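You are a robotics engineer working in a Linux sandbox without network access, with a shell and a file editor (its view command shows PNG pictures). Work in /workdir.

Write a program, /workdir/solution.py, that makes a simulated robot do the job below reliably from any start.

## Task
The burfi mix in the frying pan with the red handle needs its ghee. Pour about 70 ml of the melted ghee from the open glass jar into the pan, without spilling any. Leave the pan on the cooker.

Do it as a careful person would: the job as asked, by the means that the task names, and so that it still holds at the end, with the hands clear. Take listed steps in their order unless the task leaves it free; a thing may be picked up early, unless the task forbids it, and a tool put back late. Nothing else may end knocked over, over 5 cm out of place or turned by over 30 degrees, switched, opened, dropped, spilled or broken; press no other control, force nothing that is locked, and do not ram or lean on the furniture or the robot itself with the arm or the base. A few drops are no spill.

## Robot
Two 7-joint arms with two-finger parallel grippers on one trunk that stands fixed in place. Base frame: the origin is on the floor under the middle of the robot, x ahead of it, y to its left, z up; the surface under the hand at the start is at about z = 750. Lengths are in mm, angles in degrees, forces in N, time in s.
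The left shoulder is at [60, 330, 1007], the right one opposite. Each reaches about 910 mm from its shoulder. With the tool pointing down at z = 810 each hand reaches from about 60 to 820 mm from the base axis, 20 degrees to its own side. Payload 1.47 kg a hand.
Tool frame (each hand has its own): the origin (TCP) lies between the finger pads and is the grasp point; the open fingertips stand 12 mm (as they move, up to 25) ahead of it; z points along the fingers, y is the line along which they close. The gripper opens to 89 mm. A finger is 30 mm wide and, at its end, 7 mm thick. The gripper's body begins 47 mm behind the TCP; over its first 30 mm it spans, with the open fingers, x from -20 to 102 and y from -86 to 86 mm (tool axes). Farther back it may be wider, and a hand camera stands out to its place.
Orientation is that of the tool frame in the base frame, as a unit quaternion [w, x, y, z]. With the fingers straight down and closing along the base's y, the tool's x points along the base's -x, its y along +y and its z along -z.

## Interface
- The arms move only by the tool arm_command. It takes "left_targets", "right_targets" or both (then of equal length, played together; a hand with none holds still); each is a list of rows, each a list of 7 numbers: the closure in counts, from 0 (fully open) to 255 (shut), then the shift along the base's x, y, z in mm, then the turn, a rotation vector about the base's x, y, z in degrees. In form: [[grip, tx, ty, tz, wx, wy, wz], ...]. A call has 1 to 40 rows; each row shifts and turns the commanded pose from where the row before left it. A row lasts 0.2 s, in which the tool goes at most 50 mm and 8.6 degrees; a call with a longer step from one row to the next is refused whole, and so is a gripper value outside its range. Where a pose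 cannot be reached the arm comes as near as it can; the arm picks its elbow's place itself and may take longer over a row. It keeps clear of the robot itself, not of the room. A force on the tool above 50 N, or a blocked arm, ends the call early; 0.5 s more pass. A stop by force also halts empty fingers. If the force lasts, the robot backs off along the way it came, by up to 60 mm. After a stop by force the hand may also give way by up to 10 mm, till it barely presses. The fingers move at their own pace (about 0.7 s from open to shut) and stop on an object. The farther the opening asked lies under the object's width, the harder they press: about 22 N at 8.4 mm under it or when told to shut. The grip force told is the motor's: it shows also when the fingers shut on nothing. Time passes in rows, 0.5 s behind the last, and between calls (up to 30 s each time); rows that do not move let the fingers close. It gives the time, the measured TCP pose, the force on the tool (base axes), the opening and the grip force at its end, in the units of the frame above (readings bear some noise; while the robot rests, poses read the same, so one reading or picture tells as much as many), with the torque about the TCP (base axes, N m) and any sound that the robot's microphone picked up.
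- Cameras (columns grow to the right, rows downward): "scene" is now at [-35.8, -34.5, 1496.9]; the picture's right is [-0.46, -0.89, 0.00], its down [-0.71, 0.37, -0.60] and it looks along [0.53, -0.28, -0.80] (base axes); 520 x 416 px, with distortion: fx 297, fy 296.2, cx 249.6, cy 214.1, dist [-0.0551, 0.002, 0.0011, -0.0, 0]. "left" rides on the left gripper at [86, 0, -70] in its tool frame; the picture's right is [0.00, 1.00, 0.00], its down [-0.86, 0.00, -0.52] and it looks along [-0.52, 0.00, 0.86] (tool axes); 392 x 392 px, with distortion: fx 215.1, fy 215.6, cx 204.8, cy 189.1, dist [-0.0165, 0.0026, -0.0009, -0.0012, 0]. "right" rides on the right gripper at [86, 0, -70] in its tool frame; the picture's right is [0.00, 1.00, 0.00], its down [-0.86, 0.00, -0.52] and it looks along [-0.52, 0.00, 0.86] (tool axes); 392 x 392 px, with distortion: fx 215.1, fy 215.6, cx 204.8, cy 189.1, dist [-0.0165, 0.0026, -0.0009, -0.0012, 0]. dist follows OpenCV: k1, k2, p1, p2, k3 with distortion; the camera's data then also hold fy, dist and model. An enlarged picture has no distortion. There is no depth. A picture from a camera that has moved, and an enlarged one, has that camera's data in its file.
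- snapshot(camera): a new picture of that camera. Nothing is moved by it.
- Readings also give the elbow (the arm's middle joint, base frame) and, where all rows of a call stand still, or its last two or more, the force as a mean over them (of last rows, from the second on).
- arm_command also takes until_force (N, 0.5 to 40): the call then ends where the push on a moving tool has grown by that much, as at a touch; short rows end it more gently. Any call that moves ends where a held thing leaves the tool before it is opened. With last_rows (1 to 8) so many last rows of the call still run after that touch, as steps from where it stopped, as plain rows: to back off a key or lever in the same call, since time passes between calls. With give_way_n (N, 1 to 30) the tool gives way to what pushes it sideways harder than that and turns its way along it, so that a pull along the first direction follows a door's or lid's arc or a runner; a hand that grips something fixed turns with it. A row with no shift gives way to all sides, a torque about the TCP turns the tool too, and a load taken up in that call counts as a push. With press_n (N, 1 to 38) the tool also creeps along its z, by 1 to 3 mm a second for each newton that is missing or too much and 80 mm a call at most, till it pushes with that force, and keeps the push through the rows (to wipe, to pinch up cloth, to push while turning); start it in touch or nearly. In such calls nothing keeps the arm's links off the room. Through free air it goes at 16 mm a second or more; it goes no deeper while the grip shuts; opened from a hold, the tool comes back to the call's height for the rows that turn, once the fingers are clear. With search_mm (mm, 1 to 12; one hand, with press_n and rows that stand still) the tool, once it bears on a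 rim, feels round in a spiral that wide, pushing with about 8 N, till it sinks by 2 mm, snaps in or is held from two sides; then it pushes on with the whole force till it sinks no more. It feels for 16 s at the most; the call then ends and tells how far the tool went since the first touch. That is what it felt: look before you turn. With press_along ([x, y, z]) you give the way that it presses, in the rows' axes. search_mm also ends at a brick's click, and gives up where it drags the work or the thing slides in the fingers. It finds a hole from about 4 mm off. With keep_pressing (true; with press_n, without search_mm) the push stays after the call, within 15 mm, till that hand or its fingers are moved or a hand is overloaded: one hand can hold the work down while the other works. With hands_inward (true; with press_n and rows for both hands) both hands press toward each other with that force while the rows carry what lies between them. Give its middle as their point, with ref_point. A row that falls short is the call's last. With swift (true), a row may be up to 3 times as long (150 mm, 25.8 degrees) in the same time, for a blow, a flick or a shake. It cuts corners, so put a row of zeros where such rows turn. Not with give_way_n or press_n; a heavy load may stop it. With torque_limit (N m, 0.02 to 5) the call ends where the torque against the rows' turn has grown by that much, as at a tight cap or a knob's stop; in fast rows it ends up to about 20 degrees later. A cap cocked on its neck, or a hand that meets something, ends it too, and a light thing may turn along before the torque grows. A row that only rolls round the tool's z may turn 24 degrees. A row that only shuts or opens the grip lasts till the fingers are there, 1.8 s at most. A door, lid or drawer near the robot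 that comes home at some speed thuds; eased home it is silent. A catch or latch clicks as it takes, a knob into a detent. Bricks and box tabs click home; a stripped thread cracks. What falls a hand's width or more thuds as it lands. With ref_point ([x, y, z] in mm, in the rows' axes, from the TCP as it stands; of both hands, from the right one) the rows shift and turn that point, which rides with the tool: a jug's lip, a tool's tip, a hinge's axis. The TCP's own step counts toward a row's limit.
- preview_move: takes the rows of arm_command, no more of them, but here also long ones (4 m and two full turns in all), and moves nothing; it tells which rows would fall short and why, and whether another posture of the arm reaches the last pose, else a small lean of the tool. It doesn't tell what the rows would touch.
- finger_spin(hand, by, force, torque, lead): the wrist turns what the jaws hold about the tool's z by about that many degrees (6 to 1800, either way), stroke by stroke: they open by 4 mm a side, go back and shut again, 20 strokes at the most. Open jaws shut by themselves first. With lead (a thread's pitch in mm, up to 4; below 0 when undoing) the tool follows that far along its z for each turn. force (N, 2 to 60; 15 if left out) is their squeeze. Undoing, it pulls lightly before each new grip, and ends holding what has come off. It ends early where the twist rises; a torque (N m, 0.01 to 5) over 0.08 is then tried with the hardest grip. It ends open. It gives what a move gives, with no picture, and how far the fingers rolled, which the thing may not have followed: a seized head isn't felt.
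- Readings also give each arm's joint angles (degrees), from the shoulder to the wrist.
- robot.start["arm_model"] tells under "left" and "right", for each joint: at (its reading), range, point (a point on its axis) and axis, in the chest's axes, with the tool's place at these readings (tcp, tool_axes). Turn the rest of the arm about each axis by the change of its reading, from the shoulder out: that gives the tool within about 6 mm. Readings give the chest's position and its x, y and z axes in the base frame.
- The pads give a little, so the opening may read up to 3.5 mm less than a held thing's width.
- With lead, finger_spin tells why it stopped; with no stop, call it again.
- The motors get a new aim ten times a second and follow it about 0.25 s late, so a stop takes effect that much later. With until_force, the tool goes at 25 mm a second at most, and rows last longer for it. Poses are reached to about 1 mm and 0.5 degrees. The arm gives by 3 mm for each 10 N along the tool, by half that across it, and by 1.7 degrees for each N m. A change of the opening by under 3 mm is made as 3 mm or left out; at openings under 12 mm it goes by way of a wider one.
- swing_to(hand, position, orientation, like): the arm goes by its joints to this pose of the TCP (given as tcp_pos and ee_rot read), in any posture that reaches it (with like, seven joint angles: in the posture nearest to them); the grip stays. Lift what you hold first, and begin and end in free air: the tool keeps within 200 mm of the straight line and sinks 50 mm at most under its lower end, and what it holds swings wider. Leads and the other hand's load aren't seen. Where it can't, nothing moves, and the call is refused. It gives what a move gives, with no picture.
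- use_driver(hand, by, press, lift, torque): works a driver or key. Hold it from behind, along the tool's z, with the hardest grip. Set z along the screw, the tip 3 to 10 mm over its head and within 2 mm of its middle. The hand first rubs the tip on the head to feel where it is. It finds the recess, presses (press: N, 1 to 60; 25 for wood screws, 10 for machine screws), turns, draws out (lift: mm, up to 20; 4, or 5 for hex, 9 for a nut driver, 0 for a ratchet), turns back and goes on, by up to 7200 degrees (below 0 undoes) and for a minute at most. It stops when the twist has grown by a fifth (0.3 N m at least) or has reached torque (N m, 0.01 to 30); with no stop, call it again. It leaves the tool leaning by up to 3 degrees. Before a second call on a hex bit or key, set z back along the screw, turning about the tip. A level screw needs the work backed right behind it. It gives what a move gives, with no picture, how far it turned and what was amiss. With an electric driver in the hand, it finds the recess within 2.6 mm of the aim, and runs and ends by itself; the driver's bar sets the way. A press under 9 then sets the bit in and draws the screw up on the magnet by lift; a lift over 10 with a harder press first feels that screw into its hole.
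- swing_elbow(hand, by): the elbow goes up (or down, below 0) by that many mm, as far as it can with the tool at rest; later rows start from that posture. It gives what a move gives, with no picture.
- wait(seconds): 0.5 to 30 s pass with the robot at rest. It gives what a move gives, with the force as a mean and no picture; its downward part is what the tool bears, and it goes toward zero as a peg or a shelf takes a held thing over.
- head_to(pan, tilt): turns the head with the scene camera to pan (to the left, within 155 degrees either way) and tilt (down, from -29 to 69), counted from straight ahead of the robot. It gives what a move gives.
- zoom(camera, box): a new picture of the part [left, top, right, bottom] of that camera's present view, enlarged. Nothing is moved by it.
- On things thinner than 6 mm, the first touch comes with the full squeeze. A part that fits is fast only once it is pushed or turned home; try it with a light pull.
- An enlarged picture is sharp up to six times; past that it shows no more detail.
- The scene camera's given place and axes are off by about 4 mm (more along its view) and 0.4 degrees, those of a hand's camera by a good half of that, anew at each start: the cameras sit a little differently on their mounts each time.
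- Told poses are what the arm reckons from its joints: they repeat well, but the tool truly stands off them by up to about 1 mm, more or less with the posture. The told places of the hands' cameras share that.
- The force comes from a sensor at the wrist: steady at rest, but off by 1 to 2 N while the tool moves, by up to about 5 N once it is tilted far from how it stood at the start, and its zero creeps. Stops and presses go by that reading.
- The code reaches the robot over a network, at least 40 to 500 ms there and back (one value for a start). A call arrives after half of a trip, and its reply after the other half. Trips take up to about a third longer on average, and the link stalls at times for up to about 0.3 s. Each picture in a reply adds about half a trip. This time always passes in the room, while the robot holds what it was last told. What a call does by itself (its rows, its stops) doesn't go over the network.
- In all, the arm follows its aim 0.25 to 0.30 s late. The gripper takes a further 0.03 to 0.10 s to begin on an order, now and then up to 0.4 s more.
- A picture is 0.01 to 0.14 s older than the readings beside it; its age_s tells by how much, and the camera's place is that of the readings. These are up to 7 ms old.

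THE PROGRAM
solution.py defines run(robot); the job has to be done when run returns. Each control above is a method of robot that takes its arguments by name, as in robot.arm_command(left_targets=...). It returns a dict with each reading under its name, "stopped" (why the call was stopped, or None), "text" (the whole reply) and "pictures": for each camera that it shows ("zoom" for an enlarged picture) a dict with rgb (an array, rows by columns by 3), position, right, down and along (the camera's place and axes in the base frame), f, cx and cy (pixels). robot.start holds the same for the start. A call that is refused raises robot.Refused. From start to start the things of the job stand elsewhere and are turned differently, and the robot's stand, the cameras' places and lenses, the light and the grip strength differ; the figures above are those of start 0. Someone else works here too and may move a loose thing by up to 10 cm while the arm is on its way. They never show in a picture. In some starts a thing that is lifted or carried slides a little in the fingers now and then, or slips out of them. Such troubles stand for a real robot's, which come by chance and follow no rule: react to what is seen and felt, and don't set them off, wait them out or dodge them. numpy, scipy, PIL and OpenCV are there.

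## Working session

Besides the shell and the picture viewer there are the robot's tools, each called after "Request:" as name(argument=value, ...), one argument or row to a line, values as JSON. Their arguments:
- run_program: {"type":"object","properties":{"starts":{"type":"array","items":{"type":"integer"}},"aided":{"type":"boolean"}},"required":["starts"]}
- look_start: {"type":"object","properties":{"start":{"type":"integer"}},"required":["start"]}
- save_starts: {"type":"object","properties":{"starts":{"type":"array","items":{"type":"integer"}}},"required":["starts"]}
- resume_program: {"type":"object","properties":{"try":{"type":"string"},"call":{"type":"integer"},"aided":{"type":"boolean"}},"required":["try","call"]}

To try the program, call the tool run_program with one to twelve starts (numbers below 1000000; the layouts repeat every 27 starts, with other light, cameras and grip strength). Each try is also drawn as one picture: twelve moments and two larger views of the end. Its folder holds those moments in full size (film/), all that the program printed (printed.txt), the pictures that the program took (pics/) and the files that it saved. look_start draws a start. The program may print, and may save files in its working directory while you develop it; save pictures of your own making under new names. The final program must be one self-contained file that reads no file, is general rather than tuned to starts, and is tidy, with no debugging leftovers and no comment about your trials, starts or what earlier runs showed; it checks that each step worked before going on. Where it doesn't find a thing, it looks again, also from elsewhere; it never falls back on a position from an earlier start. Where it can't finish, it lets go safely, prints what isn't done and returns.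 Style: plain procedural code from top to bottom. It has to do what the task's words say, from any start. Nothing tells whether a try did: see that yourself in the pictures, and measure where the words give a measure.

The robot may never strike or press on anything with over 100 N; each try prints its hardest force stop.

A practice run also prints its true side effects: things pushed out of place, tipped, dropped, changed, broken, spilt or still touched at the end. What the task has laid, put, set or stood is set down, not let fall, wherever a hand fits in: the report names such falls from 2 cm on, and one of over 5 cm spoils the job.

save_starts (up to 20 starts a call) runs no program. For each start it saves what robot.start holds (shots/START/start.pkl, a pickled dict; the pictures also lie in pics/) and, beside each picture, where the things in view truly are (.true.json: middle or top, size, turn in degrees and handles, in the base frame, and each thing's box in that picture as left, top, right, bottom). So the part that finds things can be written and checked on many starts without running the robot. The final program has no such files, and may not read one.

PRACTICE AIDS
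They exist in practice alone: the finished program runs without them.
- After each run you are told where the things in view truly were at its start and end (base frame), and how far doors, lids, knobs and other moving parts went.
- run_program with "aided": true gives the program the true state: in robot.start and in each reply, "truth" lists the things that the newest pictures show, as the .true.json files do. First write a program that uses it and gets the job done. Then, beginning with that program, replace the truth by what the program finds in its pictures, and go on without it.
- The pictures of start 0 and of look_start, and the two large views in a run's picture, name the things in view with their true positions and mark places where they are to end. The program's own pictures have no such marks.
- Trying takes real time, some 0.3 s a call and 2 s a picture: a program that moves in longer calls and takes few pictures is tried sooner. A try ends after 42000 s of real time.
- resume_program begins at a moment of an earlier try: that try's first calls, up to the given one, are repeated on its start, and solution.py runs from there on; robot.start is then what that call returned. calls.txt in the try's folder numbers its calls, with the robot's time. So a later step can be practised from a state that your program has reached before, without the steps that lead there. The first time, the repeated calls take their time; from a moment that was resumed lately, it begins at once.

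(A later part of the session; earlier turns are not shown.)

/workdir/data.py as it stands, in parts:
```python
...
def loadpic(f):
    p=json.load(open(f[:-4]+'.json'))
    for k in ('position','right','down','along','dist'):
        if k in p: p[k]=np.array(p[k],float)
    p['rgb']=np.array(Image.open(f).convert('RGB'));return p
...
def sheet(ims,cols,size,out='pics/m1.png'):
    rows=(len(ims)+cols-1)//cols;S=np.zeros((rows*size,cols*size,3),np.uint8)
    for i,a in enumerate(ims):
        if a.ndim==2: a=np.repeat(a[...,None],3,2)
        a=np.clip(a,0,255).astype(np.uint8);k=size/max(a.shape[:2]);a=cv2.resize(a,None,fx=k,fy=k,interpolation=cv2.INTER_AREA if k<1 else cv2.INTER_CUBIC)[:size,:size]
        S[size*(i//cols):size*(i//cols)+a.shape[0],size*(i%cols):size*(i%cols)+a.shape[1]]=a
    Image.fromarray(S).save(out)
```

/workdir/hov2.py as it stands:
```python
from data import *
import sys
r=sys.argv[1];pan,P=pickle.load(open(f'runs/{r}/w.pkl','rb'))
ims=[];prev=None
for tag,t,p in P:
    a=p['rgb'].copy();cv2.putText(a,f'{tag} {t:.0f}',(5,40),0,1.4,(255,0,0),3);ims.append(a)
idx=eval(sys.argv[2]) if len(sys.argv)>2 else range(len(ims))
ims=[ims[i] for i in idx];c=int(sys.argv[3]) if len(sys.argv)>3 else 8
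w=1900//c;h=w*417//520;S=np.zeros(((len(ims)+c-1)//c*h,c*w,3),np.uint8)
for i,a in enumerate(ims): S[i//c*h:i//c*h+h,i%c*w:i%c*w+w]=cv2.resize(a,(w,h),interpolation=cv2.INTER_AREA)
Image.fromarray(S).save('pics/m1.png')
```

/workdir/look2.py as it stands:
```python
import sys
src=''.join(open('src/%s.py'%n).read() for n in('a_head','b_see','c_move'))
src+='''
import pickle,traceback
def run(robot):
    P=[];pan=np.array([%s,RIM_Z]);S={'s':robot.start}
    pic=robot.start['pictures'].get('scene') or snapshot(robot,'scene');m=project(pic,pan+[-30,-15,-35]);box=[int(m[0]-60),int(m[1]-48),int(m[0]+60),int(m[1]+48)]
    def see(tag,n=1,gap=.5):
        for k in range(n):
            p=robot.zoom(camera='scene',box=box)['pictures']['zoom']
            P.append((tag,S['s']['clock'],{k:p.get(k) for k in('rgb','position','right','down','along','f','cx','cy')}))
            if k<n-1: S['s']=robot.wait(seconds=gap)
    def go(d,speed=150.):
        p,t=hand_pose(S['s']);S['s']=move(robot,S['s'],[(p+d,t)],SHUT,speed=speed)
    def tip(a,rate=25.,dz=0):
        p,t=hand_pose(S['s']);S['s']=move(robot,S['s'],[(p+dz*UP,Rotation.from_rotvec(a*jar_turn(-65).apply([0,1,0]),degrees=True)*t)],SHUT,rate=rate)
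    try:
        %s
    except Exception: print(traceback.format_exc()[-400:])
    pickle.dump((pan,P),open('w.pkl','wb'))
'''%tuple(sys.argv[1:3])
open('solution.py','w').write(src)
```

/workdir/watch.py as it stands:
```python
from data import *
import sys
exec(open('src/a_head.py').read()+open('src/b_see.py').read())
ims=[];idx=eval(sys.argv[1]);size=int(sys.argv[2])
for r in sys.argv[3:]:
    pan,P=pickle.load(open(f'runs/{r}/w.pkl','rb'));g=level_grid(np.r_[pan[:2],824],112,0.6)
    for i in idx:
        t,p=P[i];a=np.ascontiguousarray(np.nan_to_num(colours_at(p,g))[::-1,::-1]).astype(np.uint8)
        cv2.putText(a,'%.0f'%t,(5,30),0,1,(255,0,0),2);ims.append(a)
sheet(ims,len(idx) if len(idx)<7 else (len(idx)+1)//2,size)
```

View /workdir/pics/m1.png

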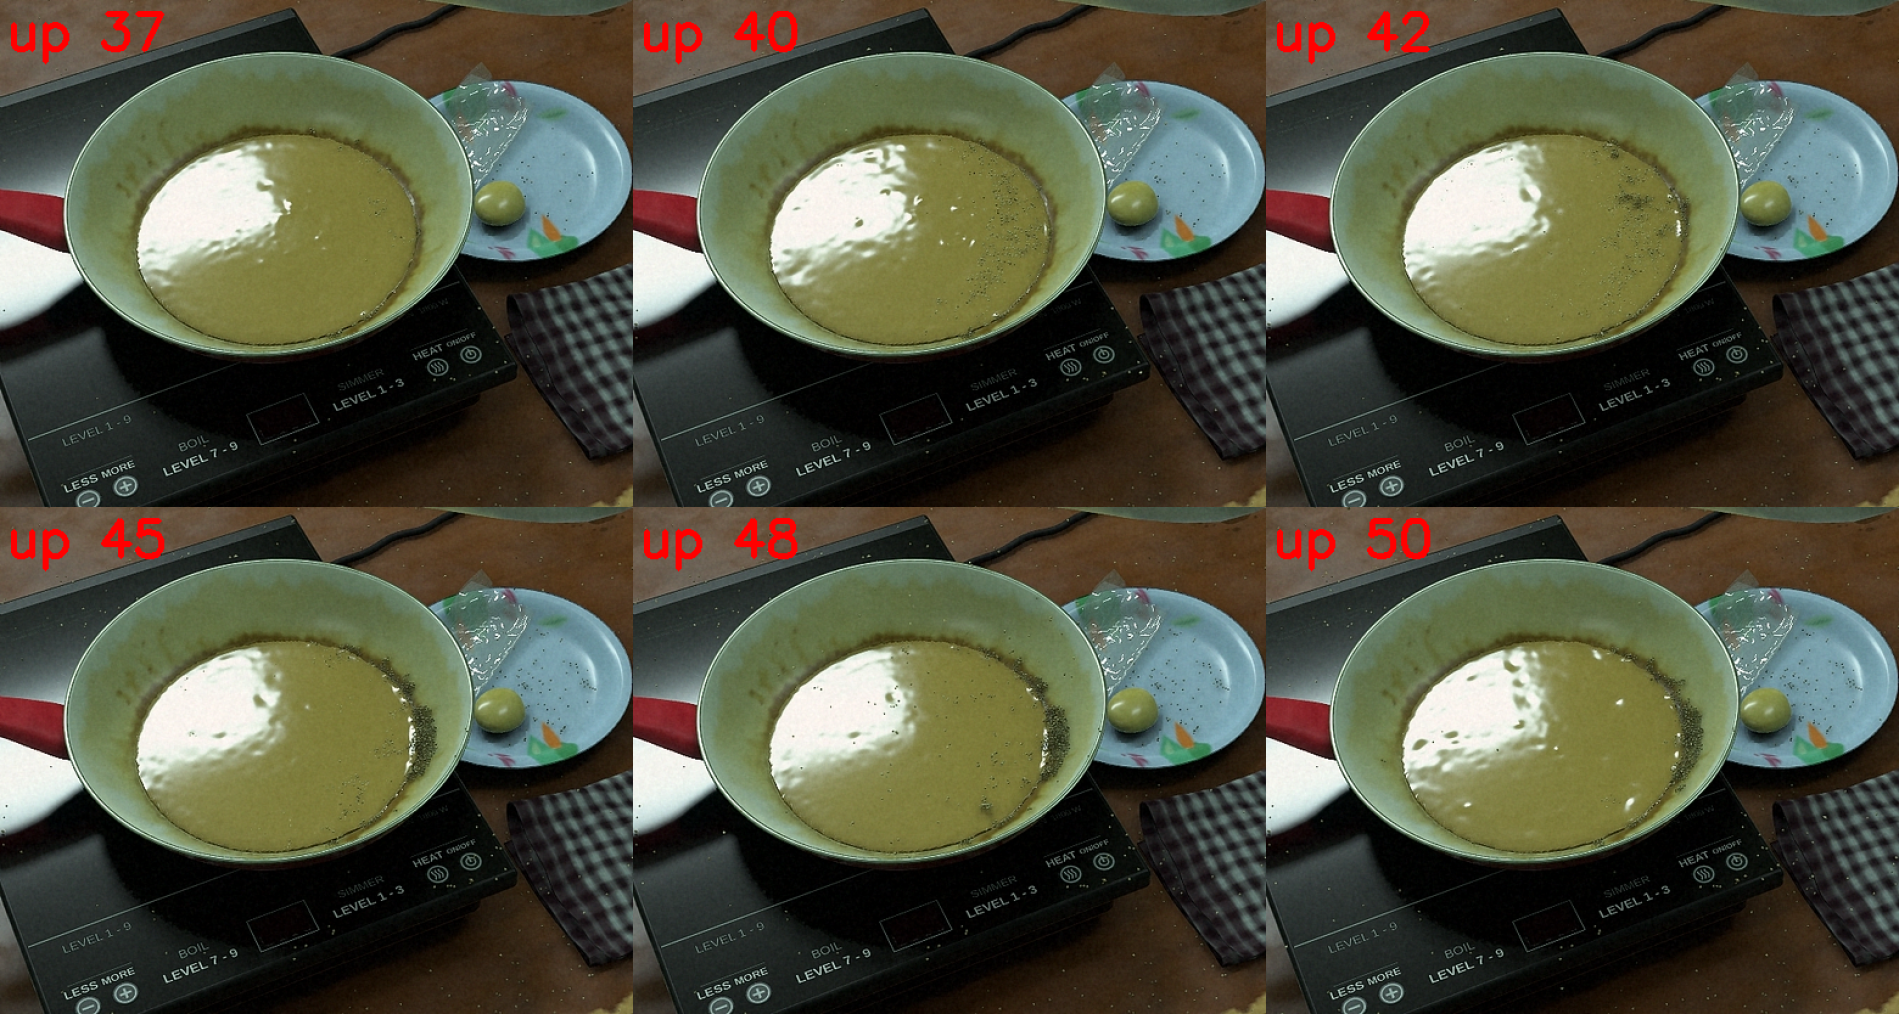

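```bash
cd /workdir && python3 -c "
import pickle
for r in (1,2,29,7):
    pan,P=pickle.load(open(f'runs/017_start{r}/w.pkl','rb'));print(len(P),P[0][0],P[-1][0])
" && python3 watch.py "[0,1,2,5,9,-1]" 310 017_start1 017_start2 017_start29 017_start7
```

```text
20 51.5 80.8
20 56.9 95.3
20 48.9 73.4
20 59.8 103.1
```

View /workdir/pics/m1.png

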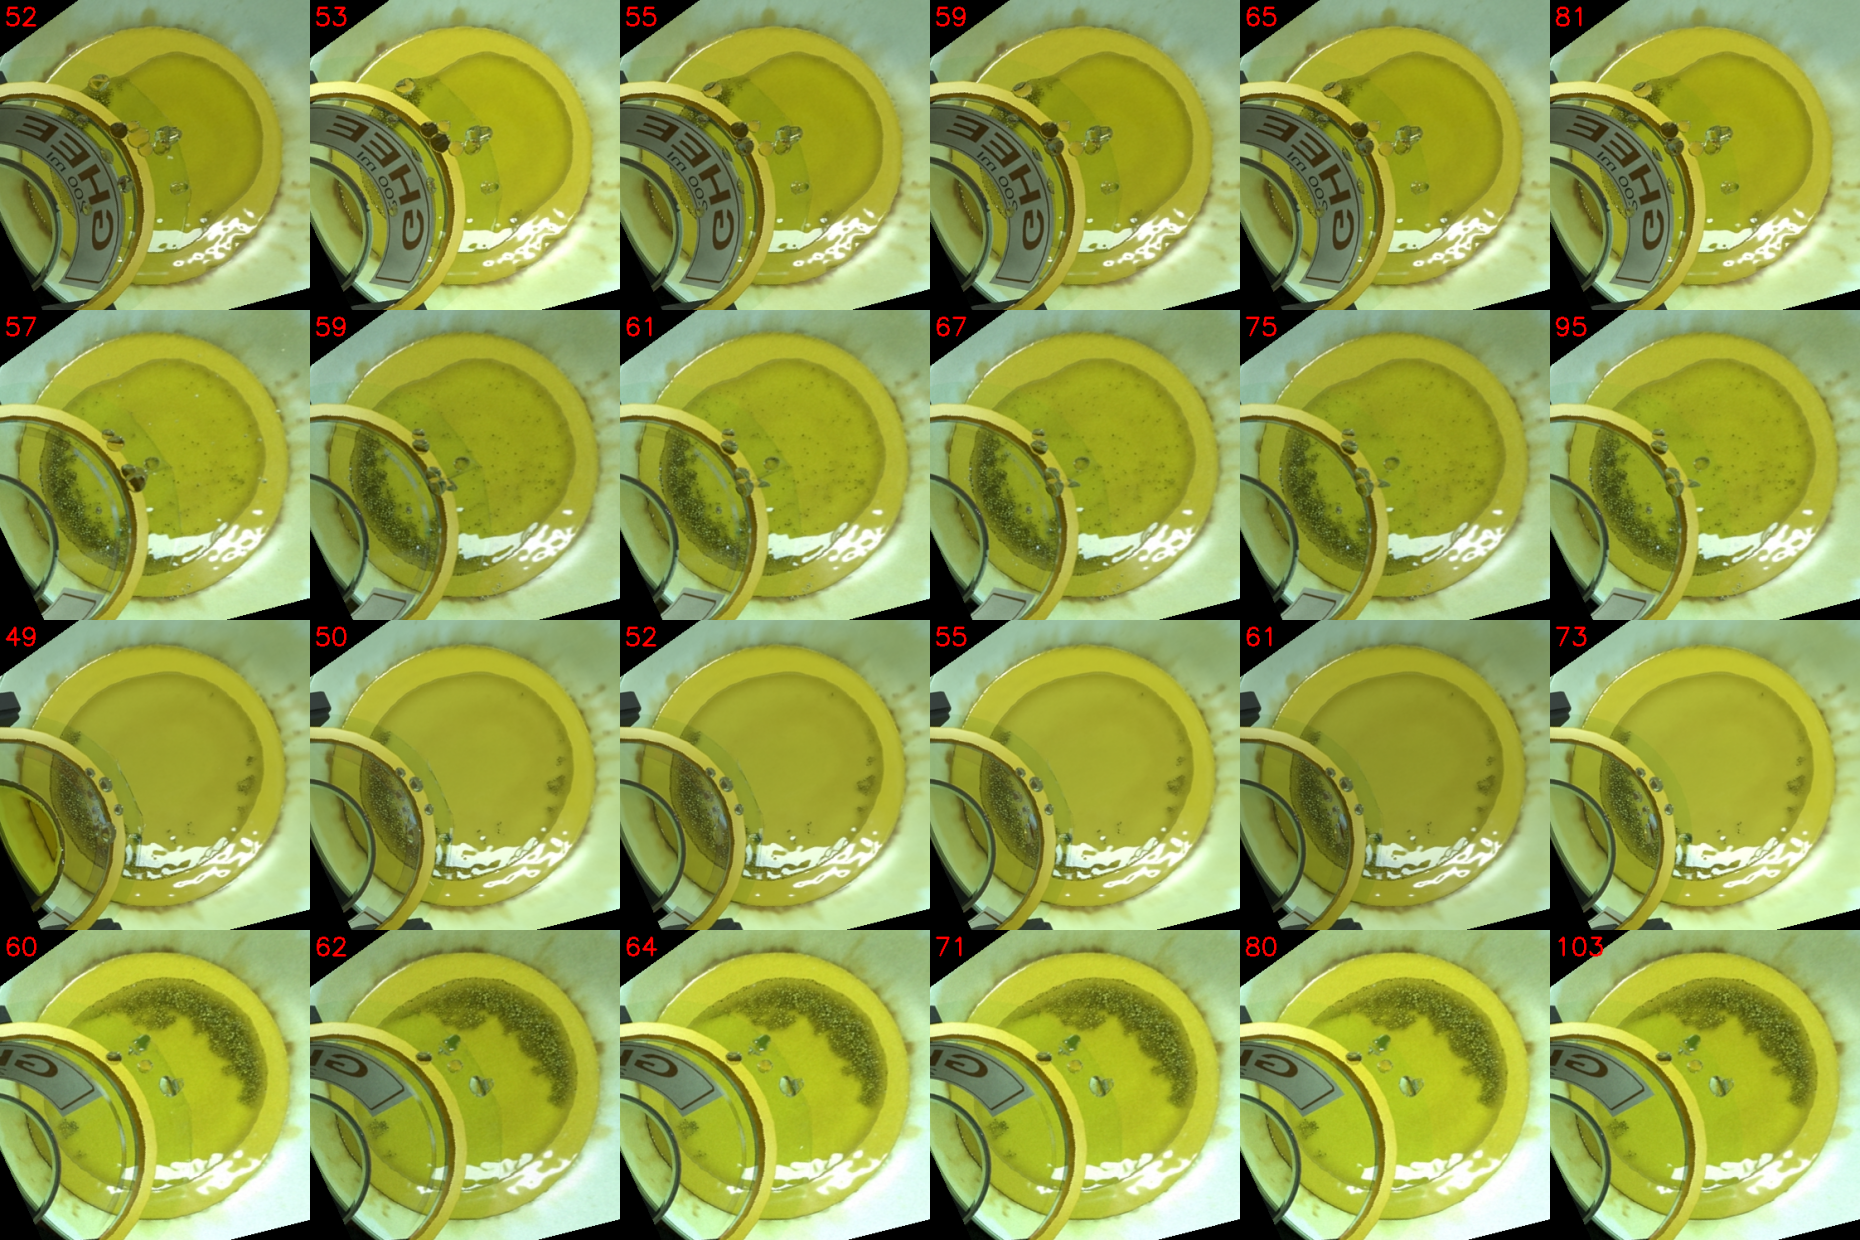

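```bash
cd /workdir && ls runs | tail -2 && python3 look2.py 545,-195 "go([2.4,-6.1,-39.5],40.);see('25',2)
        for h in (19,16,13,10,7,4,0,-5,-10,-15): go([0,0,917+h-hand_pose(S['s'])[0][2]],20.);S['s']=robot.wait(seconds=1);see(str(h));print(h,S['s']['right_opening'],S['s']['right_tcp_pos'])" && python3 -m py_compile solution.py
```

```text
025_start1005
026_start1011
```

Request:
resume_program(
  try="020_start1011",
  call=18,
)

```text
start 1011: the program ran to its end; ended at 69 s after 35 calls; force stops 0; side effects: spilled 14 ml or g; spilled 14 ml, and the words allow no drop; something was spilt; picture: runs/027_start1011/film.png
truly, at the start (base frame, mm): ghee jar middle [436.0, 84.0, 799.0], turned -95.0 degrees; frying pan middle [588.0, -164.0, 854.0], turned 43.0 degrees; minus key middle [414.0, -25.0, 811.0], slid to -0.0 (shut 0.0, open 0.0); ghee jar lid middle [370.0, 210.0, 757.0], turned 90.0 degrees; plus key middle [414.0, -48.0, 811.0], slid to -0.0 (shut 0.0, open 0.0); mixer jar lid middle [378.0, 325.0, 769.0], turned 90.0 degrees; wooden paddle middle [482.0, 312.0, 755.0], turned 90.0 degrees; heat key middle [414.0, -252.0, 811.0], slid to -0.0 (shut 0.0, open 0.0); power key middle [414.0, -275.0, 811.0], slid to -0.0 (shut 0.0, open 0.0); speed knob middle [384.0, 427.0, 800.0], turned to 0.0 degrees (shut 0.0, open 120.0); burfi portion middle [568.0, 349.0, 771.0]; white plate middle [649.0, 155.0, 760.0], turned 90.0 degrees
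truly, at the end (base frame, mm): ghee jar middle [543.0, -176.0, 893.0], turned -107.0 degrees; frying pan middle [588.0, -164.0, 854.0], turned 43.0 degrees; induction cooker middle [582.0, -150.0, 781.0], turned 90.0 degrees; plus key middle [415.0, -48.0, 811.0], slid to -0.0 (shut 0.0, open 0.0); minus key middle [415.0, -25.0, 811.0], slid to -0.0 (shut 0.0, open 0.0); polythene sheet middle [623.0, -368.0, 764.0], its own corners [[685.0, -410.0, 770.0], [612.0, -294.0, 777.0], [616.0, -308.0, 779.0], [668.0, -409.0, 796.0]], 44% lying open; flowered plate middle [587.0, -391.0, 760.0], turned 90.0 degrees; checked towel middle [405.0, -442.0, 753.0], its own corners [[462.0, -548.0, 751.0], [459.0, -324.0, 751.0], [340.0, -340.0, 763.0], [344.0, -559.0, 756.0]], 34% lying open; mixer grinder middle [434.0, 513.0, 816.0], turned -30.0 degrees; speed knob middle [384.0, 427.0, 800.0], turned to 0.0 degrees (shut 0.0, open 120.0); white plate middle [649.0, 155.0, 760.0], turned 90.0 degrees; mixer jar lid middle [378.0, 325.0, 769.0], turned 90.0 degrees; ghee jar lid middle [370.0, 210.0, 757.0], turned 90.0 degrees
truly, parts that move: minus key slides from 0 (shut) to 0 (open) mm: -0 at the start, -0 to -0 on the way, -0 at the end; plus key slides from 0 (shut) to 0 (open) mm: -0 at the start, -0 to -0 on the way, -0 at the end; heat key slides from 0 (shut) to 0 (open) mm: -0 at the start, -0 to -0 on the way, -0 at the end; power key slides from 0 (shut) to 0 (open) mm: -0 at the start, -0 to -0 on the way, -0 at the end; speed knob turns from 0 (shut) to 120 (open) degrees: 0 at the start, 0 to 0 on the way, 0 at the end
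19 65.9 [540.0, -169.9, 936.5]
16 65.9 [540.1, -170.0, 932.6]
13 65.9 [540.3, -170.2, 930.3]
10 65.9 [540.7, -170.3, 926.4]
7 65.9 [540.3, -169.6, 924.1]
4 65.9 [540.4, -170.1, 921.0]
0 65.9 [540.8, -169.9, 917.3]
-5 65.9 [540.0, -169.9, 912.0]
-10 65.9 [540.3, -170.4, 907.3]
-15 65.9 [540.4, -170.4, 901.6]
```

```bash
cd /workdir && r=$(ls runs | tail -1); echo $r; python3 hov2.py $r "range(len(P))" 4
```

```text
027_start1011
```

View /workdir/pics/m1.png

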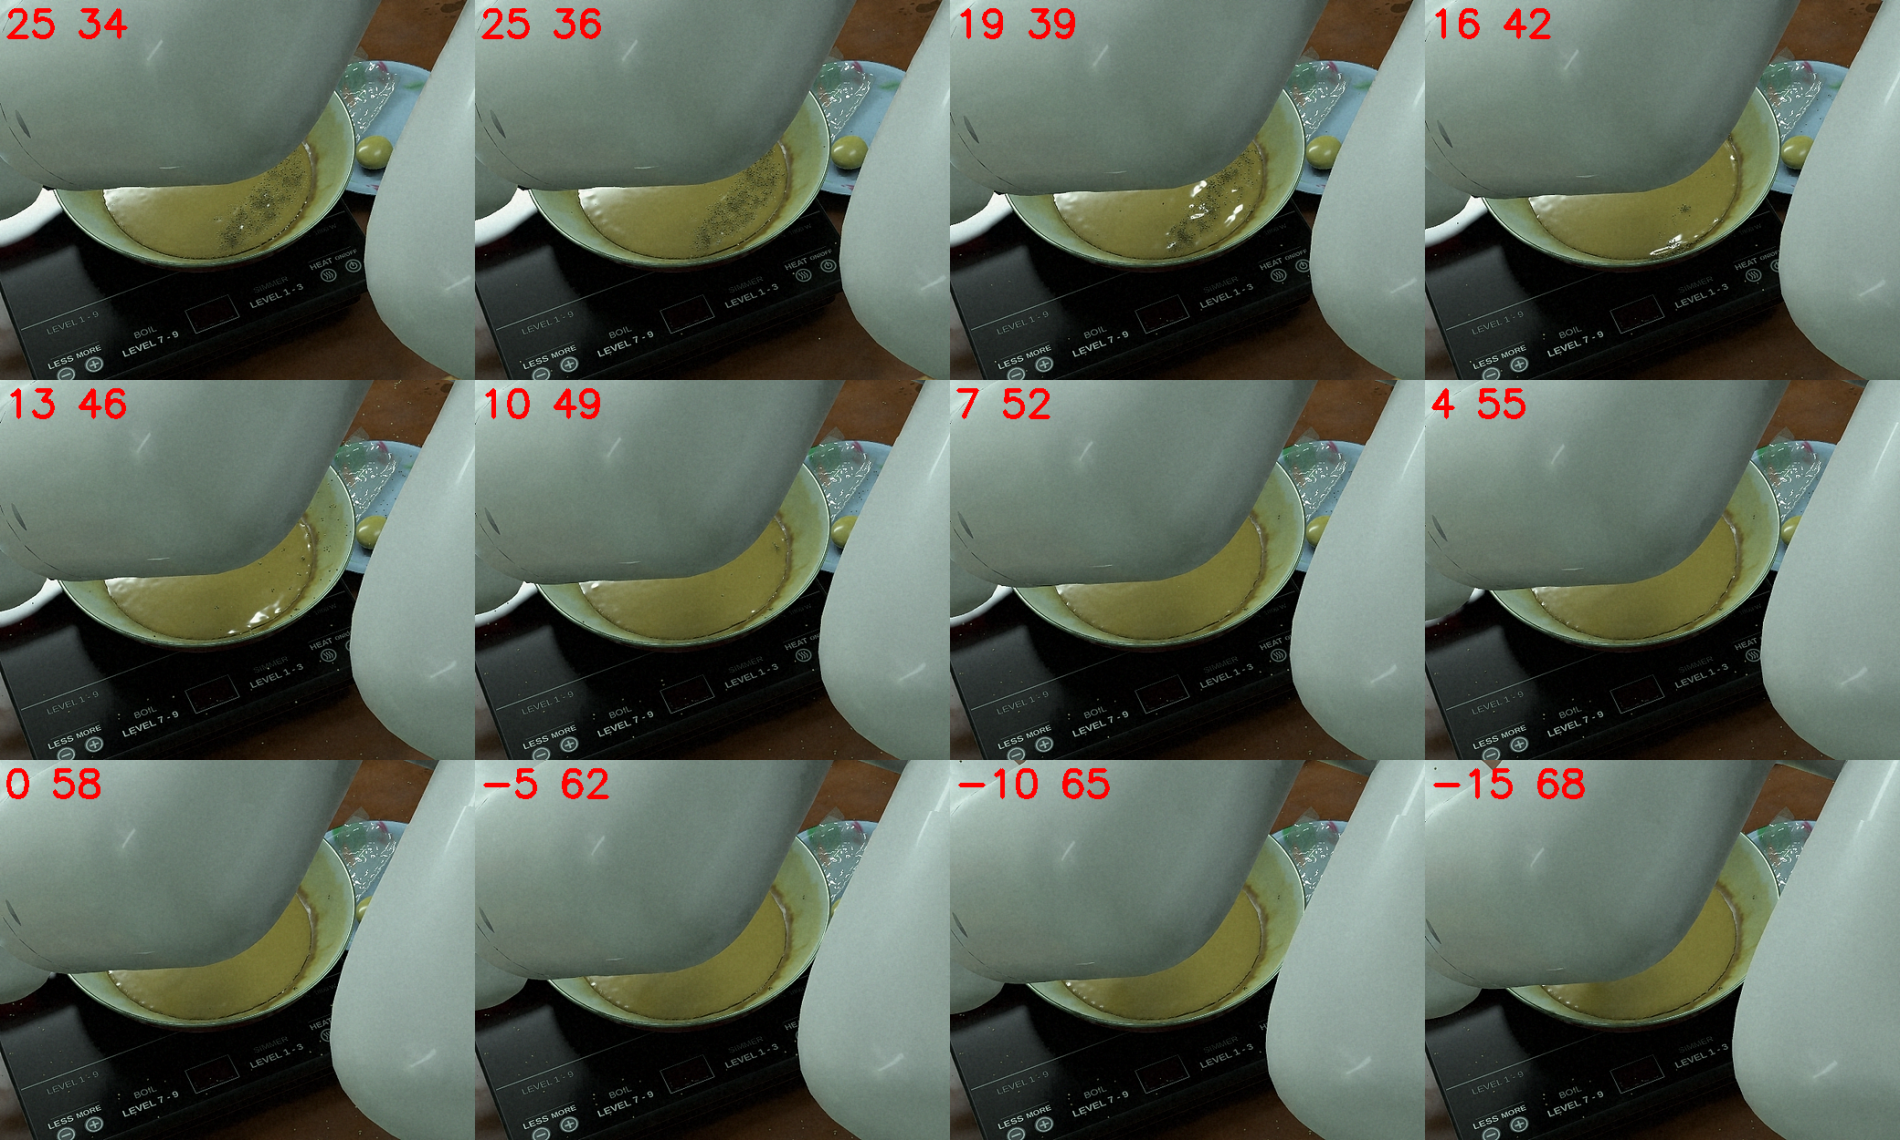

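```bash
cd /workdir && python3 look2.py 545,-195 "go([0,0,110]);see('up')
        for d in ([50,-125,0],[50,-125,0],[0,-30,0],[0,30,0],[0,-30,0],[0,30,0],[0,-30,0]): go(d);S['s']=robot.wait(seconds=1);see(str(S['s']['right_opening']));print(S['s']['right_opening'],S['s']['right_tcp_pos'])" && python3 -m py_compile solution.py
```

```text
(no output)
```

Request:
resume_program(
  try="020_start1011",
  call=16,
)

```text
start 1011: the program ran to its end; ended at 56 s after 24 calls; force stops 0; side effects: none; picture: runs/028_start1011/film.png
truly, at the start (base frame, mm): ghee jar middle [436.0, 84.0, 799.0], turned -95.0 degrees; frying pan middle [588.0, -164.0, 854.0], turned 43.0 degrees; minus key middle [414.0, -25.0, 811.0], slid to -0.0 (shut 0.0, open 0.0); ghee jar lid middle [370.0, 210.0, 757.0], turned 90.0 degrees; plus key middle [414.0, -48.0, 811.0], slid to -0.0 (shut 0.0, open 0.0); mixer jar lid middle [378.0, 325.0, 769.0], turned 90.0 degrees; wooden paddle middle [482.0, 312.0, 755.0], turned 90.0 degrees; heat key middle [414.0, -252.0, 811.0], slid to -0.0 (shut 0.0, open 0.0); power key middle [414.0, -275.0, 811.0], slid to -0.0 (shut 0.0, open 0.0); speed knob middle [384.0, 427.0, 800.0], turned to 0.0 degrees (shut 0.0, open 120.0); burfi portion middle [568.0, 349.0, 771.0]; white plate middle [649.0, 155.0, 760.0], turned 90.0 degrees
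truly, at the end (base frame, mm): ghee jar middle [538.0, -195.0, 1078.0], turned -98.0 degrees; frying pan middle [588.0, -164.0, 854.0], turned 43.0 degrees; induction cooker middle [582.0, -150.0, 781.0], turned 90.0 degrees; heat key middle [414.0, -252.0, 811.0], slid to -0.0 (shut 0.0, open 0.0); power key middle [414.0, -275.0, 811.0], slid to -0.0 (shut 0.0, open 0.0); plus key middle [414.0, -48.0, 811.0], slid to -0.0 (shut 0.0, open 0.0); minus key middle [414.0, -25.0, 811.0], slid to -0.0 (shut 0.0, open 0.0); mixer grinder middle [434.0, 513.0, 816.0], turned -30.0 degrees; speed knob middle [384.0, 427.0, 800.0], turned to 0.0 degrees (shut 0.0, open 120.0); ghee lump middle [562.0, -372.0, 763.0]; polythene sheet middle [623.0, -367.0, 764.0], its own corners [[685.0, -409.0, 771.0], [613.0, -294.0, 776.0], [614.0, -307.0, 777.0], [668.0, -408.0, 797.0]], 44% lying open; flowered plate middle [587.0, -391.0, 760.0], turned 90.0 degrees; mixer jar lid middle [378.0, 325.0, 769.0], turned 90.0 degrees; checked towel middle [405.0, -442.0, 754.0], its own corners [[462.0, -548.0, 751.0], [459.0, -324.0, 751.0], [340.0, -340.0, 763.0], [344.0, -559.0, 757.0]], 34% lying open
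truly, parts that move: minus key slides from 0 (shut) to 0 (open) mm: -0 at the start, -0 to -0 on the way, -0 at the end; plus key slides from 0 (shut) to 0 (open) mm: -0 at the start, -0 to -0 on the way, -0 at the end; heat key slides from 0 (shut) to 0 (open) mm: -0 at the start, -0 to -0 on the way, -0 at the end; power key slides from 0 (shut) to 0 (open) mm: -0 at the start, -0 to -0 on the way, -0 at the end; speed knob turns from 0 (shut) to 120 (open) degrees: 0 at the start, 0 to 0 on the way, 0 at the end
67.0 [485.0, -33.6, 1086.1]
67.0 [534.7, -158.9, 1086.2]
67.0 [535.1, -189.0, 1085.7]
67.0 [535.0, -158.6, 1086.0]
67.0 [534.4, -188.8, 1086.0]
67.0 [535.4, -160.1, 1086.7]
67.0 [535.1, -190.0, 1086.0]
```

```bash
cd /workdir && r=$(ls runs | tail -1); echo $r; python3 hov2.py $r "range(len(P))" 4
```

```text
028_start1011
```

View /workdir/pics/m1.png

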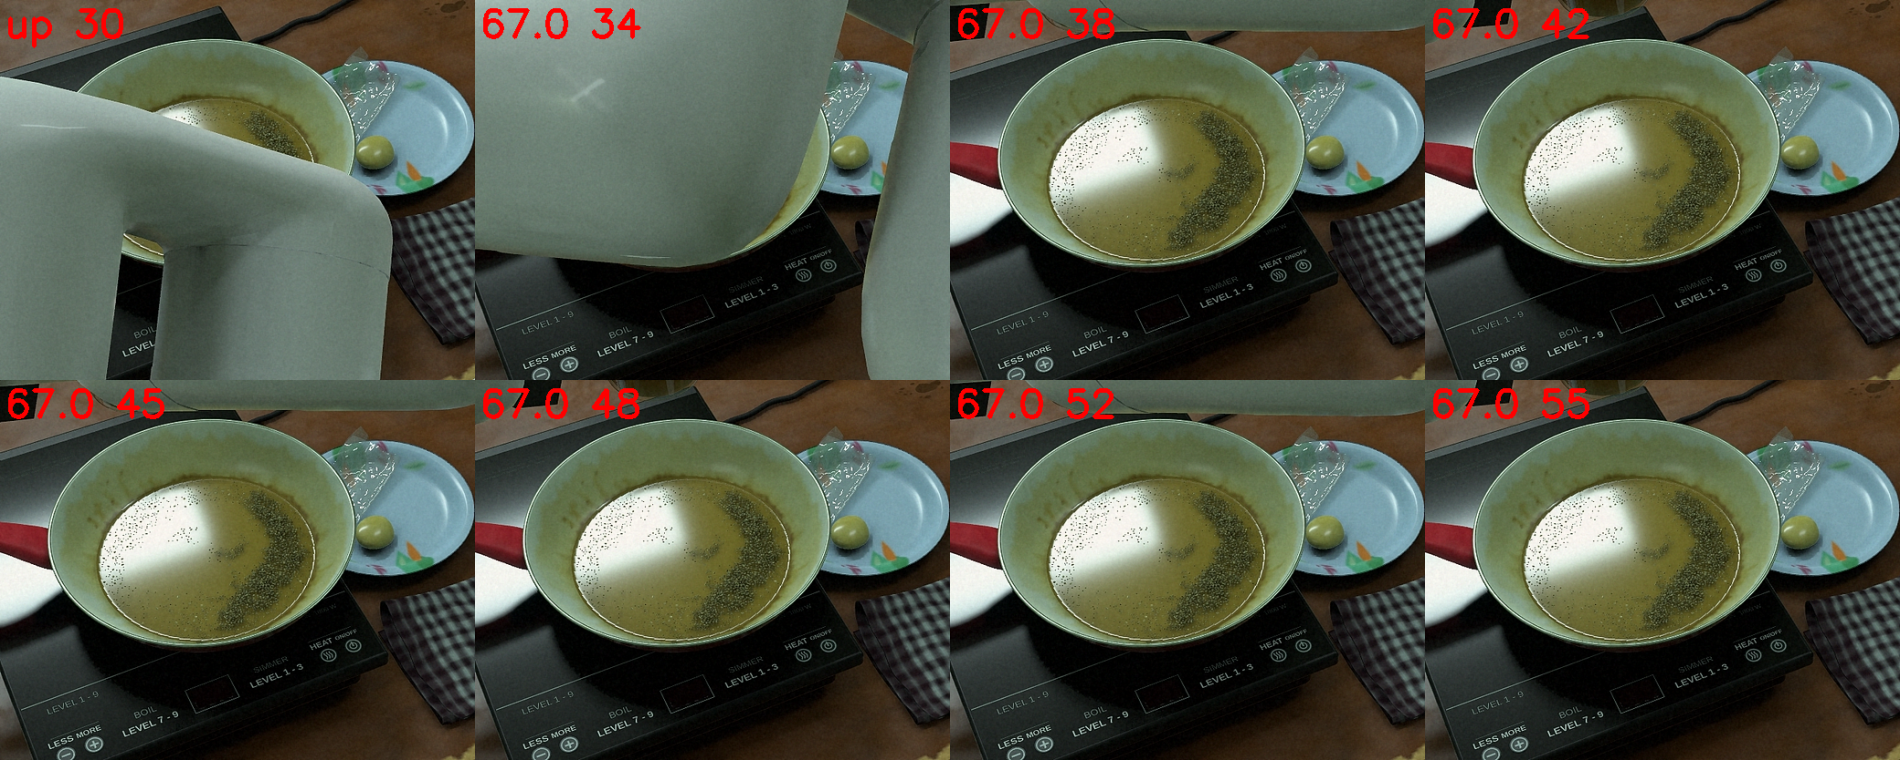

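```bash
cd /workdir && python3 -c "
import pickle
print([e[2] for e in pickle.load(open('runs/020_start1011/dev.pkl','rb')) if e[0]=='=tilt_that_keeps'])" && python3 look2.py 545,-195 "go([0,0,110]);go([100,-250,0])
        for dz in (0,-55,-52):
            if dz: go([0,0,dz],60.)
            z=str(round(hand_pose(S['s'])[0][2]-917))
            see(z+' up');tip(20);S['s']=robot.wait(seconds=1);see(z+' t20');tip(28);S['s']=robot.wait(seconds=1);see(z+' t48');tip(-48);S['s']=robot.wait(seconds=1);see(z+' back');print(S['s']['right_opening'])" && python3 -m py_compile solution.py
```

```text
[69.52431359557774, 84.10428346857464]
```

Request:
resume_program(
  try="020_start1011",
  call=16,
)

```text
start 1011: the program ran to its end; ended at 77 s after 35 calls; force stops 0; side effects: none; picture: runs/029_start1011/film.png
truly, at the start (base frame, mm): ghee jar middle [436.0, 84.0, 799.0], turned -95.0 degrees; frying pan middle [588.0, -164.0, 854.0], turned 43.0 degrees; minus key middle [414.0, -25.0, 811.0], slid to -0.0 (shut 0.0, open 0.0); ghee jar lid middle [370.0, 210.0, 757.0], turned 90.0 degrees; plus key middle [414.0, -48.0, 811.0], slid to -0.0 (shut 0.0, open 0.0); mixer jar lid middle [378.0, 325.0, 769.0], turned 90.0 degrees; wooden paddle middle [482.0, 312.0, 755.0], turned 90.0 degrees; heat key middle [414.0, -252.0, 811.0], slid to -0.0 (shut 0.0, open 0.0); power key middle [414.0, -275.0, 811.0], slid to -0.0 (shut 0.0, open 0.0); speed knob middle [384.0, 427.0, 800.0], turned to 0.0 degrees (shut 0.0, open 120.0); burfi portion middle [568.0, 349.0, 771.0]; white plate middle [649.0, 155.0, 760.0], turned 90.0 degrees
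truly, at the end (base frame, mm): ghee jar middle [538.0, -164.0, 971.0], turned -102.0 degrees; frying pan middle [588.0, -164.0, 854.0], turned 43.0 degrees; induction cooker middle [582.0, -150.0, 781.0], turned 90.0 degrees; heat key middle [414.0, -252.0, 811.0], slid to -0.0 (shut 0.0, open 0.0); plus key middle [414.0, -48.0, 811.0], slid to -0.0 (shut 0.0, open 0.0); power key middle [414.0, -275.0, 811.0], slid to -0.0 (shut 0.0, open 0.0); minus key middle [414.0, -25.0, 811.0], slid to -0.0 (shut 0.0, open 0.0); ghee lump middle [562.0, -372.0, 763.0]; polythene sheet middle [623.0, -367.0, 764.0], its own corners [[685.0, -409.0, 771.0], [613.0, -294.0, 776.0], [614.0, -307.0, 777.0], [668.0, -408.0, 797.0]], 44% lying open; flowered plate middle [587.0, -391.0, 760.0], turned 90.0 degrees; mixer grinder middle [434.0, 513.0, 816.0], turned -30.0 degrees; speed knob middle [384.0, 427.0, 800.0], turned to 0.0 degrees (shut 0.0, open 120.0); checked towel middle [405.0, -442.0, 754.0], its own corners [[462.0, -548.0, 751.0], [459.0, -324.0, 751.0], [340.0, -340.0, 763.0], [344.0, -559.0, 757.0]], 34% lying open; white plate middle [649.0, 155.0, 760.0], turned 90.0 degrees; mixer jar lid middle [378.0, 325.0, 769.0], turned 90.0 degrees
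truly, parts that move: minus key slides from 0 (shut) to 0 (open) mm: -0 at the start, -0 to -0 on the way, -0 at the end; plus key slides from 0 (shut) to 0 (open) mm: -0 at the start, -0 to -0 on the way, -0 at the end; heat key slides from 0 (shut) to 0 (open) mm: -0 at the start, -0 to -0 on the way, -0 at the end; power key slides from 0 (shut) to 0 (open) mm: -0 at the start, -0 to -0 on the way, -0 at the end; speed knob turns from 0 (shut) to 120 (open) degrees: 0 at the start, 0 to 0 on the way, 0 at the end
66.2
66.2
65.9
```

```bash
cd /workdir && r=$(ls runs | tail -1); echo $r; python3 hov2.py $r "range(len(P))" 4
```

```text
029_start1011
```

View /workdir/pics/m1.png

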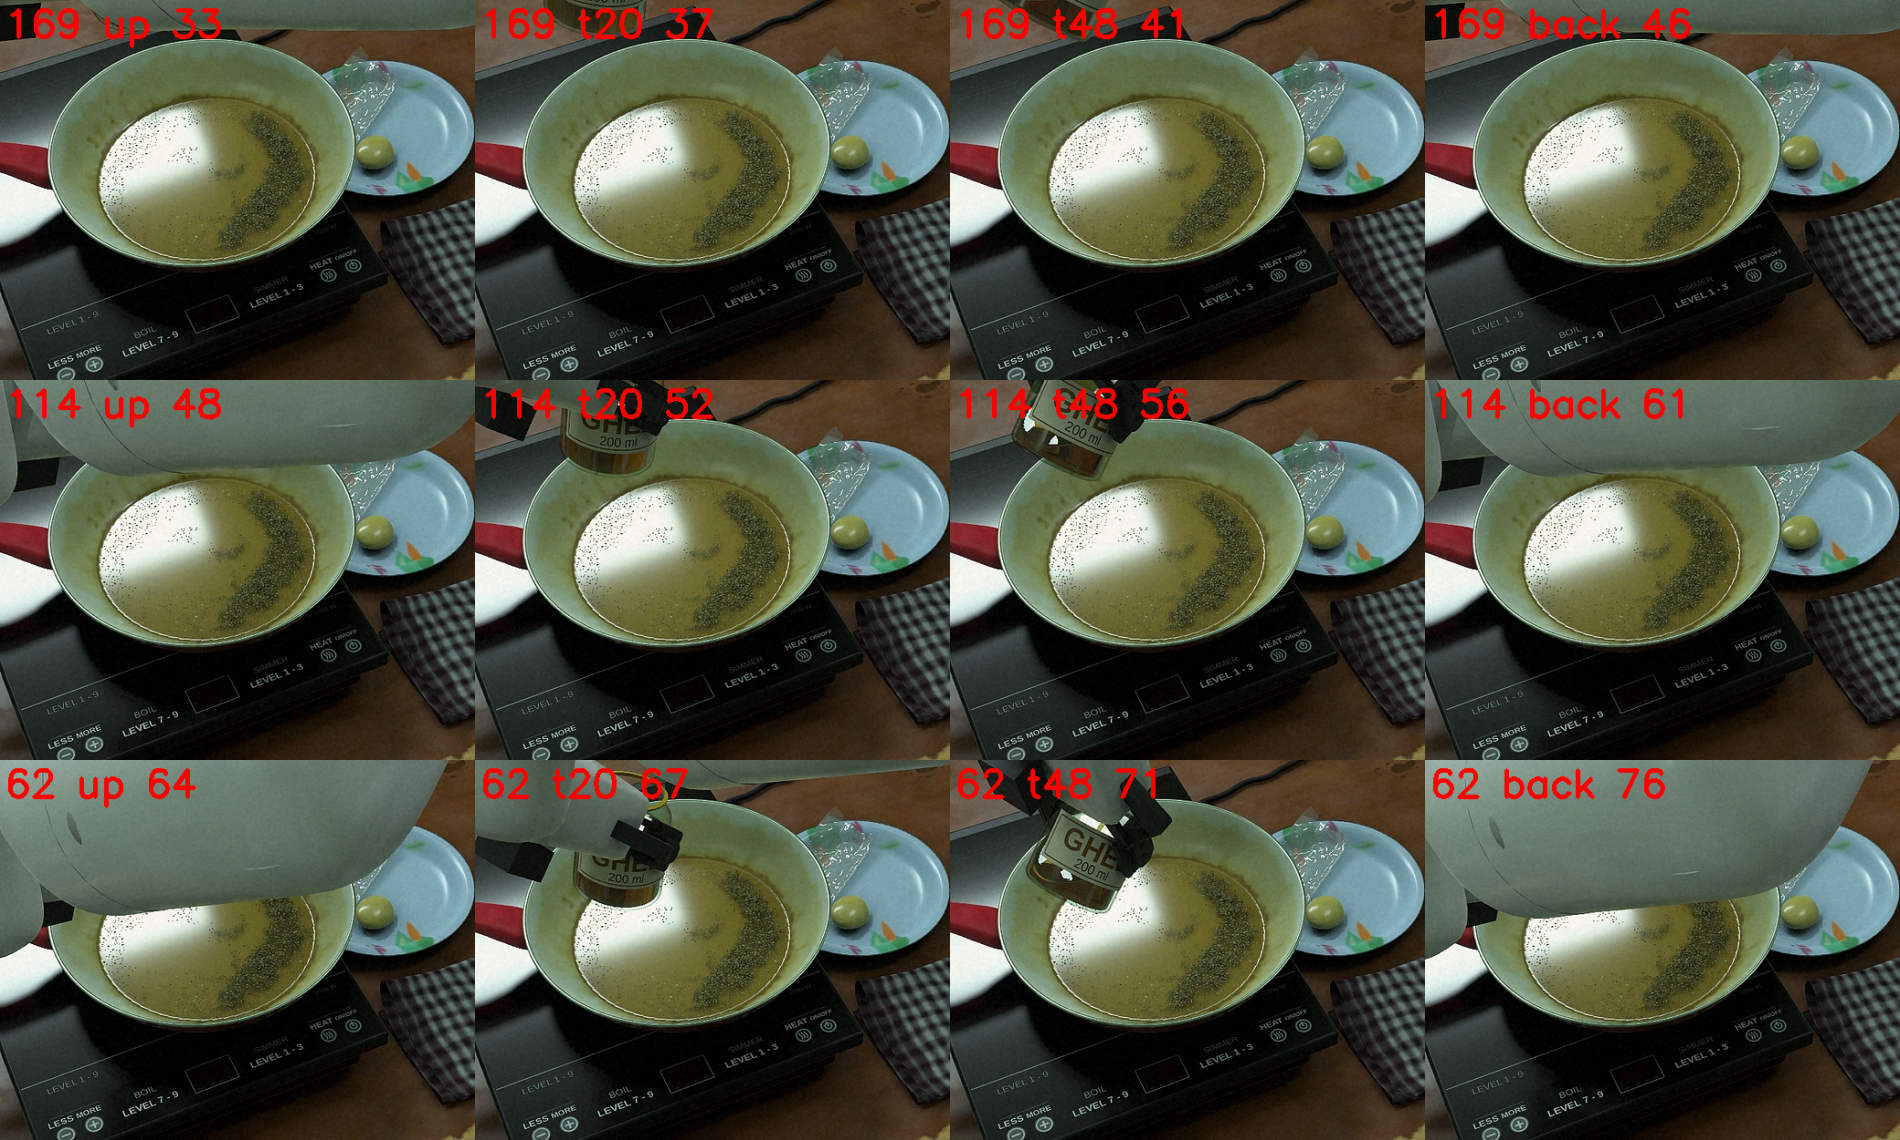

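```bash
cd /workdir && python3 look2.py 545,-195 "S['s']=robot.wait(seconds=15);see('63');robot.snapshot(camera='right');go([2.4,-6.1,-39.5],40.);see('25',2);print(S['s']['right_opening']);robot.snapshot(camera='right')
        for h in (13,4,-5): go([0,0,917+h-hand_pose(S['s'])[0][2]],20.);S['s']=robot.wait(seconds=.5);see(str(h));print(h,S['s']['right_opening'])" && python3 -m py_compile solution.py
```

```text
(no output)
```

Request:
resume_program(
  try="020_start1011",
  call=18,
)

```text
start 1011: the program ran to its end; ended at 62 s after 18 calls; force stops 0; side effects: none; picture: runs/030_start1011/film.png
truly, at the start (base frame, mm): ghee jar middle [436.0, 84.0, 799.0], turned -95.0 degrees; frying pan middle [588.0, -164.0, 854.0], turned 43.0 degrees; minus key middle [414.0, -25.0, 811.0], slid to -0.0 (shut 0.0, open 0.0); ghee jar lid middle [370.0, 210.0, 757.0], turned 90.0 degrees; plus key middle [414.0, -48.0, 811.0], slid to -0.0 (shut 0.0, open 0.0); mixer jar lid middle [378.0, 325.0, 769.0], turned 90.0 degrees; wooden paddle middle [482.0, 312.0, 755.0], turned 90.0 degrees; heat key middle [414.0, -252.0, 811.0], slid to -0.0 (shut 0.0, open 0.0); power key middle [414.0, -275.0, 811.0], slid to -0.0 (shut 0.0, open 0.0); speed knob middle [384.0, 427.0, 800.0], turned to 0.0 degrees (shut 0.0, open 120.0); burfi portion middle [568.0, 349.0, 771.0]; white plate middle [649.0, 155.0, 760.0], turned 90.0 degrees
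truly, at the end (base frame, mm): ghee jar middle [543.0, -176.0, 904.0], turned -103.0 degrees; frying pan middle [588.0, -164.0, 854.0], turned 43.0 degrees; induction cooker middle [582.0, -150.0, 781.0], turned 90.0 degrees; heat key middle [414.0, -252.0, 811.0], slid to -0.0 (shut 0.0, open 0.0); plus key middle [414.0, -48.0, 811.0], slid to -0.0 (shut 0.0, open 0.0); minus key middle [414.0, -25.0, 811.0], slid to -0.0 (shut 0.0, open 0.0); ghee lump middle [562.0, -372.0, 763.0]; polythene sheet middle [623.0, -367.0, 764.0], its own corners [[685.0, -409.0, 771.0], [613.0, -294.0, 776.0], [614.0, -307.0, 777.0], [668.0, -408.0, 797.0]], 44% lying open; flowered plate middle [587.0, -391.0, 760.0], turned 90.0 degrees; checked towel middle [405.0, -442.0, 754.0], its own corners [[462.0, -548.0, 751.0], [459.0, -324.0, 751.0], [340.0, -340.0, 763.0], [344.0, -559.0, 757.0]], 34% lying open; mixer grinder middle [434.0, 513.0, 816.0], turned -30.0 degrees; speed knob middle [384.0, 427.0, 800.0], turned to 0.0 degrees (shut 0.0, open 120.0); white plate middle [649.0, 155.0, 760.0], turned 90.0 degrees; mixer jar lid middle [378.0, 325.0, 769.0], turned 90.0 degrees; ghee jar lid middle [370.0, 210.0, 757.0], turned 90.0 degrees
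truly, parts that move: minus key slides from 0 (shut) to 0 (open) mm: -0 at the start, -0 to -0 on the way, -0 at the end; plus key slides from 0 (shut) to 0 (open) mm: -0 at the start, -0 to -0 on the way, -0 at the end; heat key slides from 0 (shut) to 0 (open) mm: -0 at the start, -0 to -0 on the way, -0 at the end; power key slides from 0 (shut) to 0 (open) mm: -0 at the start, -0 to -0 on the way, -0 at the end; speed knob turns from 0 (shut) to 120 (open) degrees: 0 at the start, 0 to 0 on the way, 0 at the end
67.0
13 67.0
4 67.0
-5 67.0
```

```bash
cd /workdir && r=$(ls runs | tail -1); echo $r; python3 hov2.py $r "range(len(P))" 6
```

```text
030_start1011
```

View /workdir/pics/m1.png

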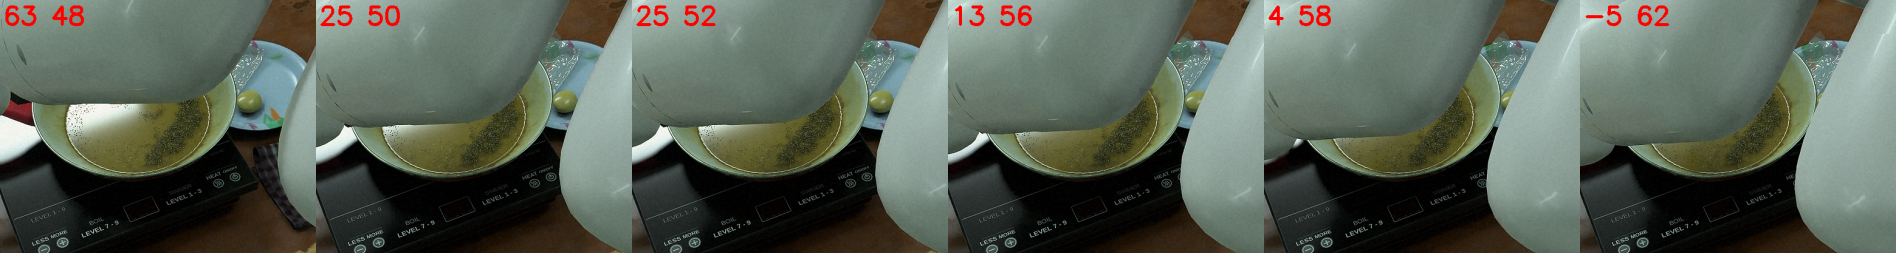

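```bash
cd /workdir && ls runs/030_start1011/pics/*right.png && python3 -c "
from data import *
fs=['runs/020_start1011/pics/017_right.png','runs/020_start1011/pics/023_right.png','runs/020_start1011/pics/026_right.png']+sorted(glob.glob('runs/030_start1011/pics/*right.png'))[-2:]+['runs/020_start1011/pics/035_right.png']
ims=[]
for f in fs:
    a=cv2.resize(loadpic(f)['rgb'][165:345,115:295],None,fx=3,fy=3,interpolation=cv2.INTER_CUBIC);cv2.putText(a,f[5:8]+' '+f[-13:-10],(5,20),0,.7,(255,255,0),2);ims.append(a)
sheet(ims,3,500)"
```

```text
runs/030_start1011/pics/028_right.png
runs/030_start1011/pics/033_right.png
```

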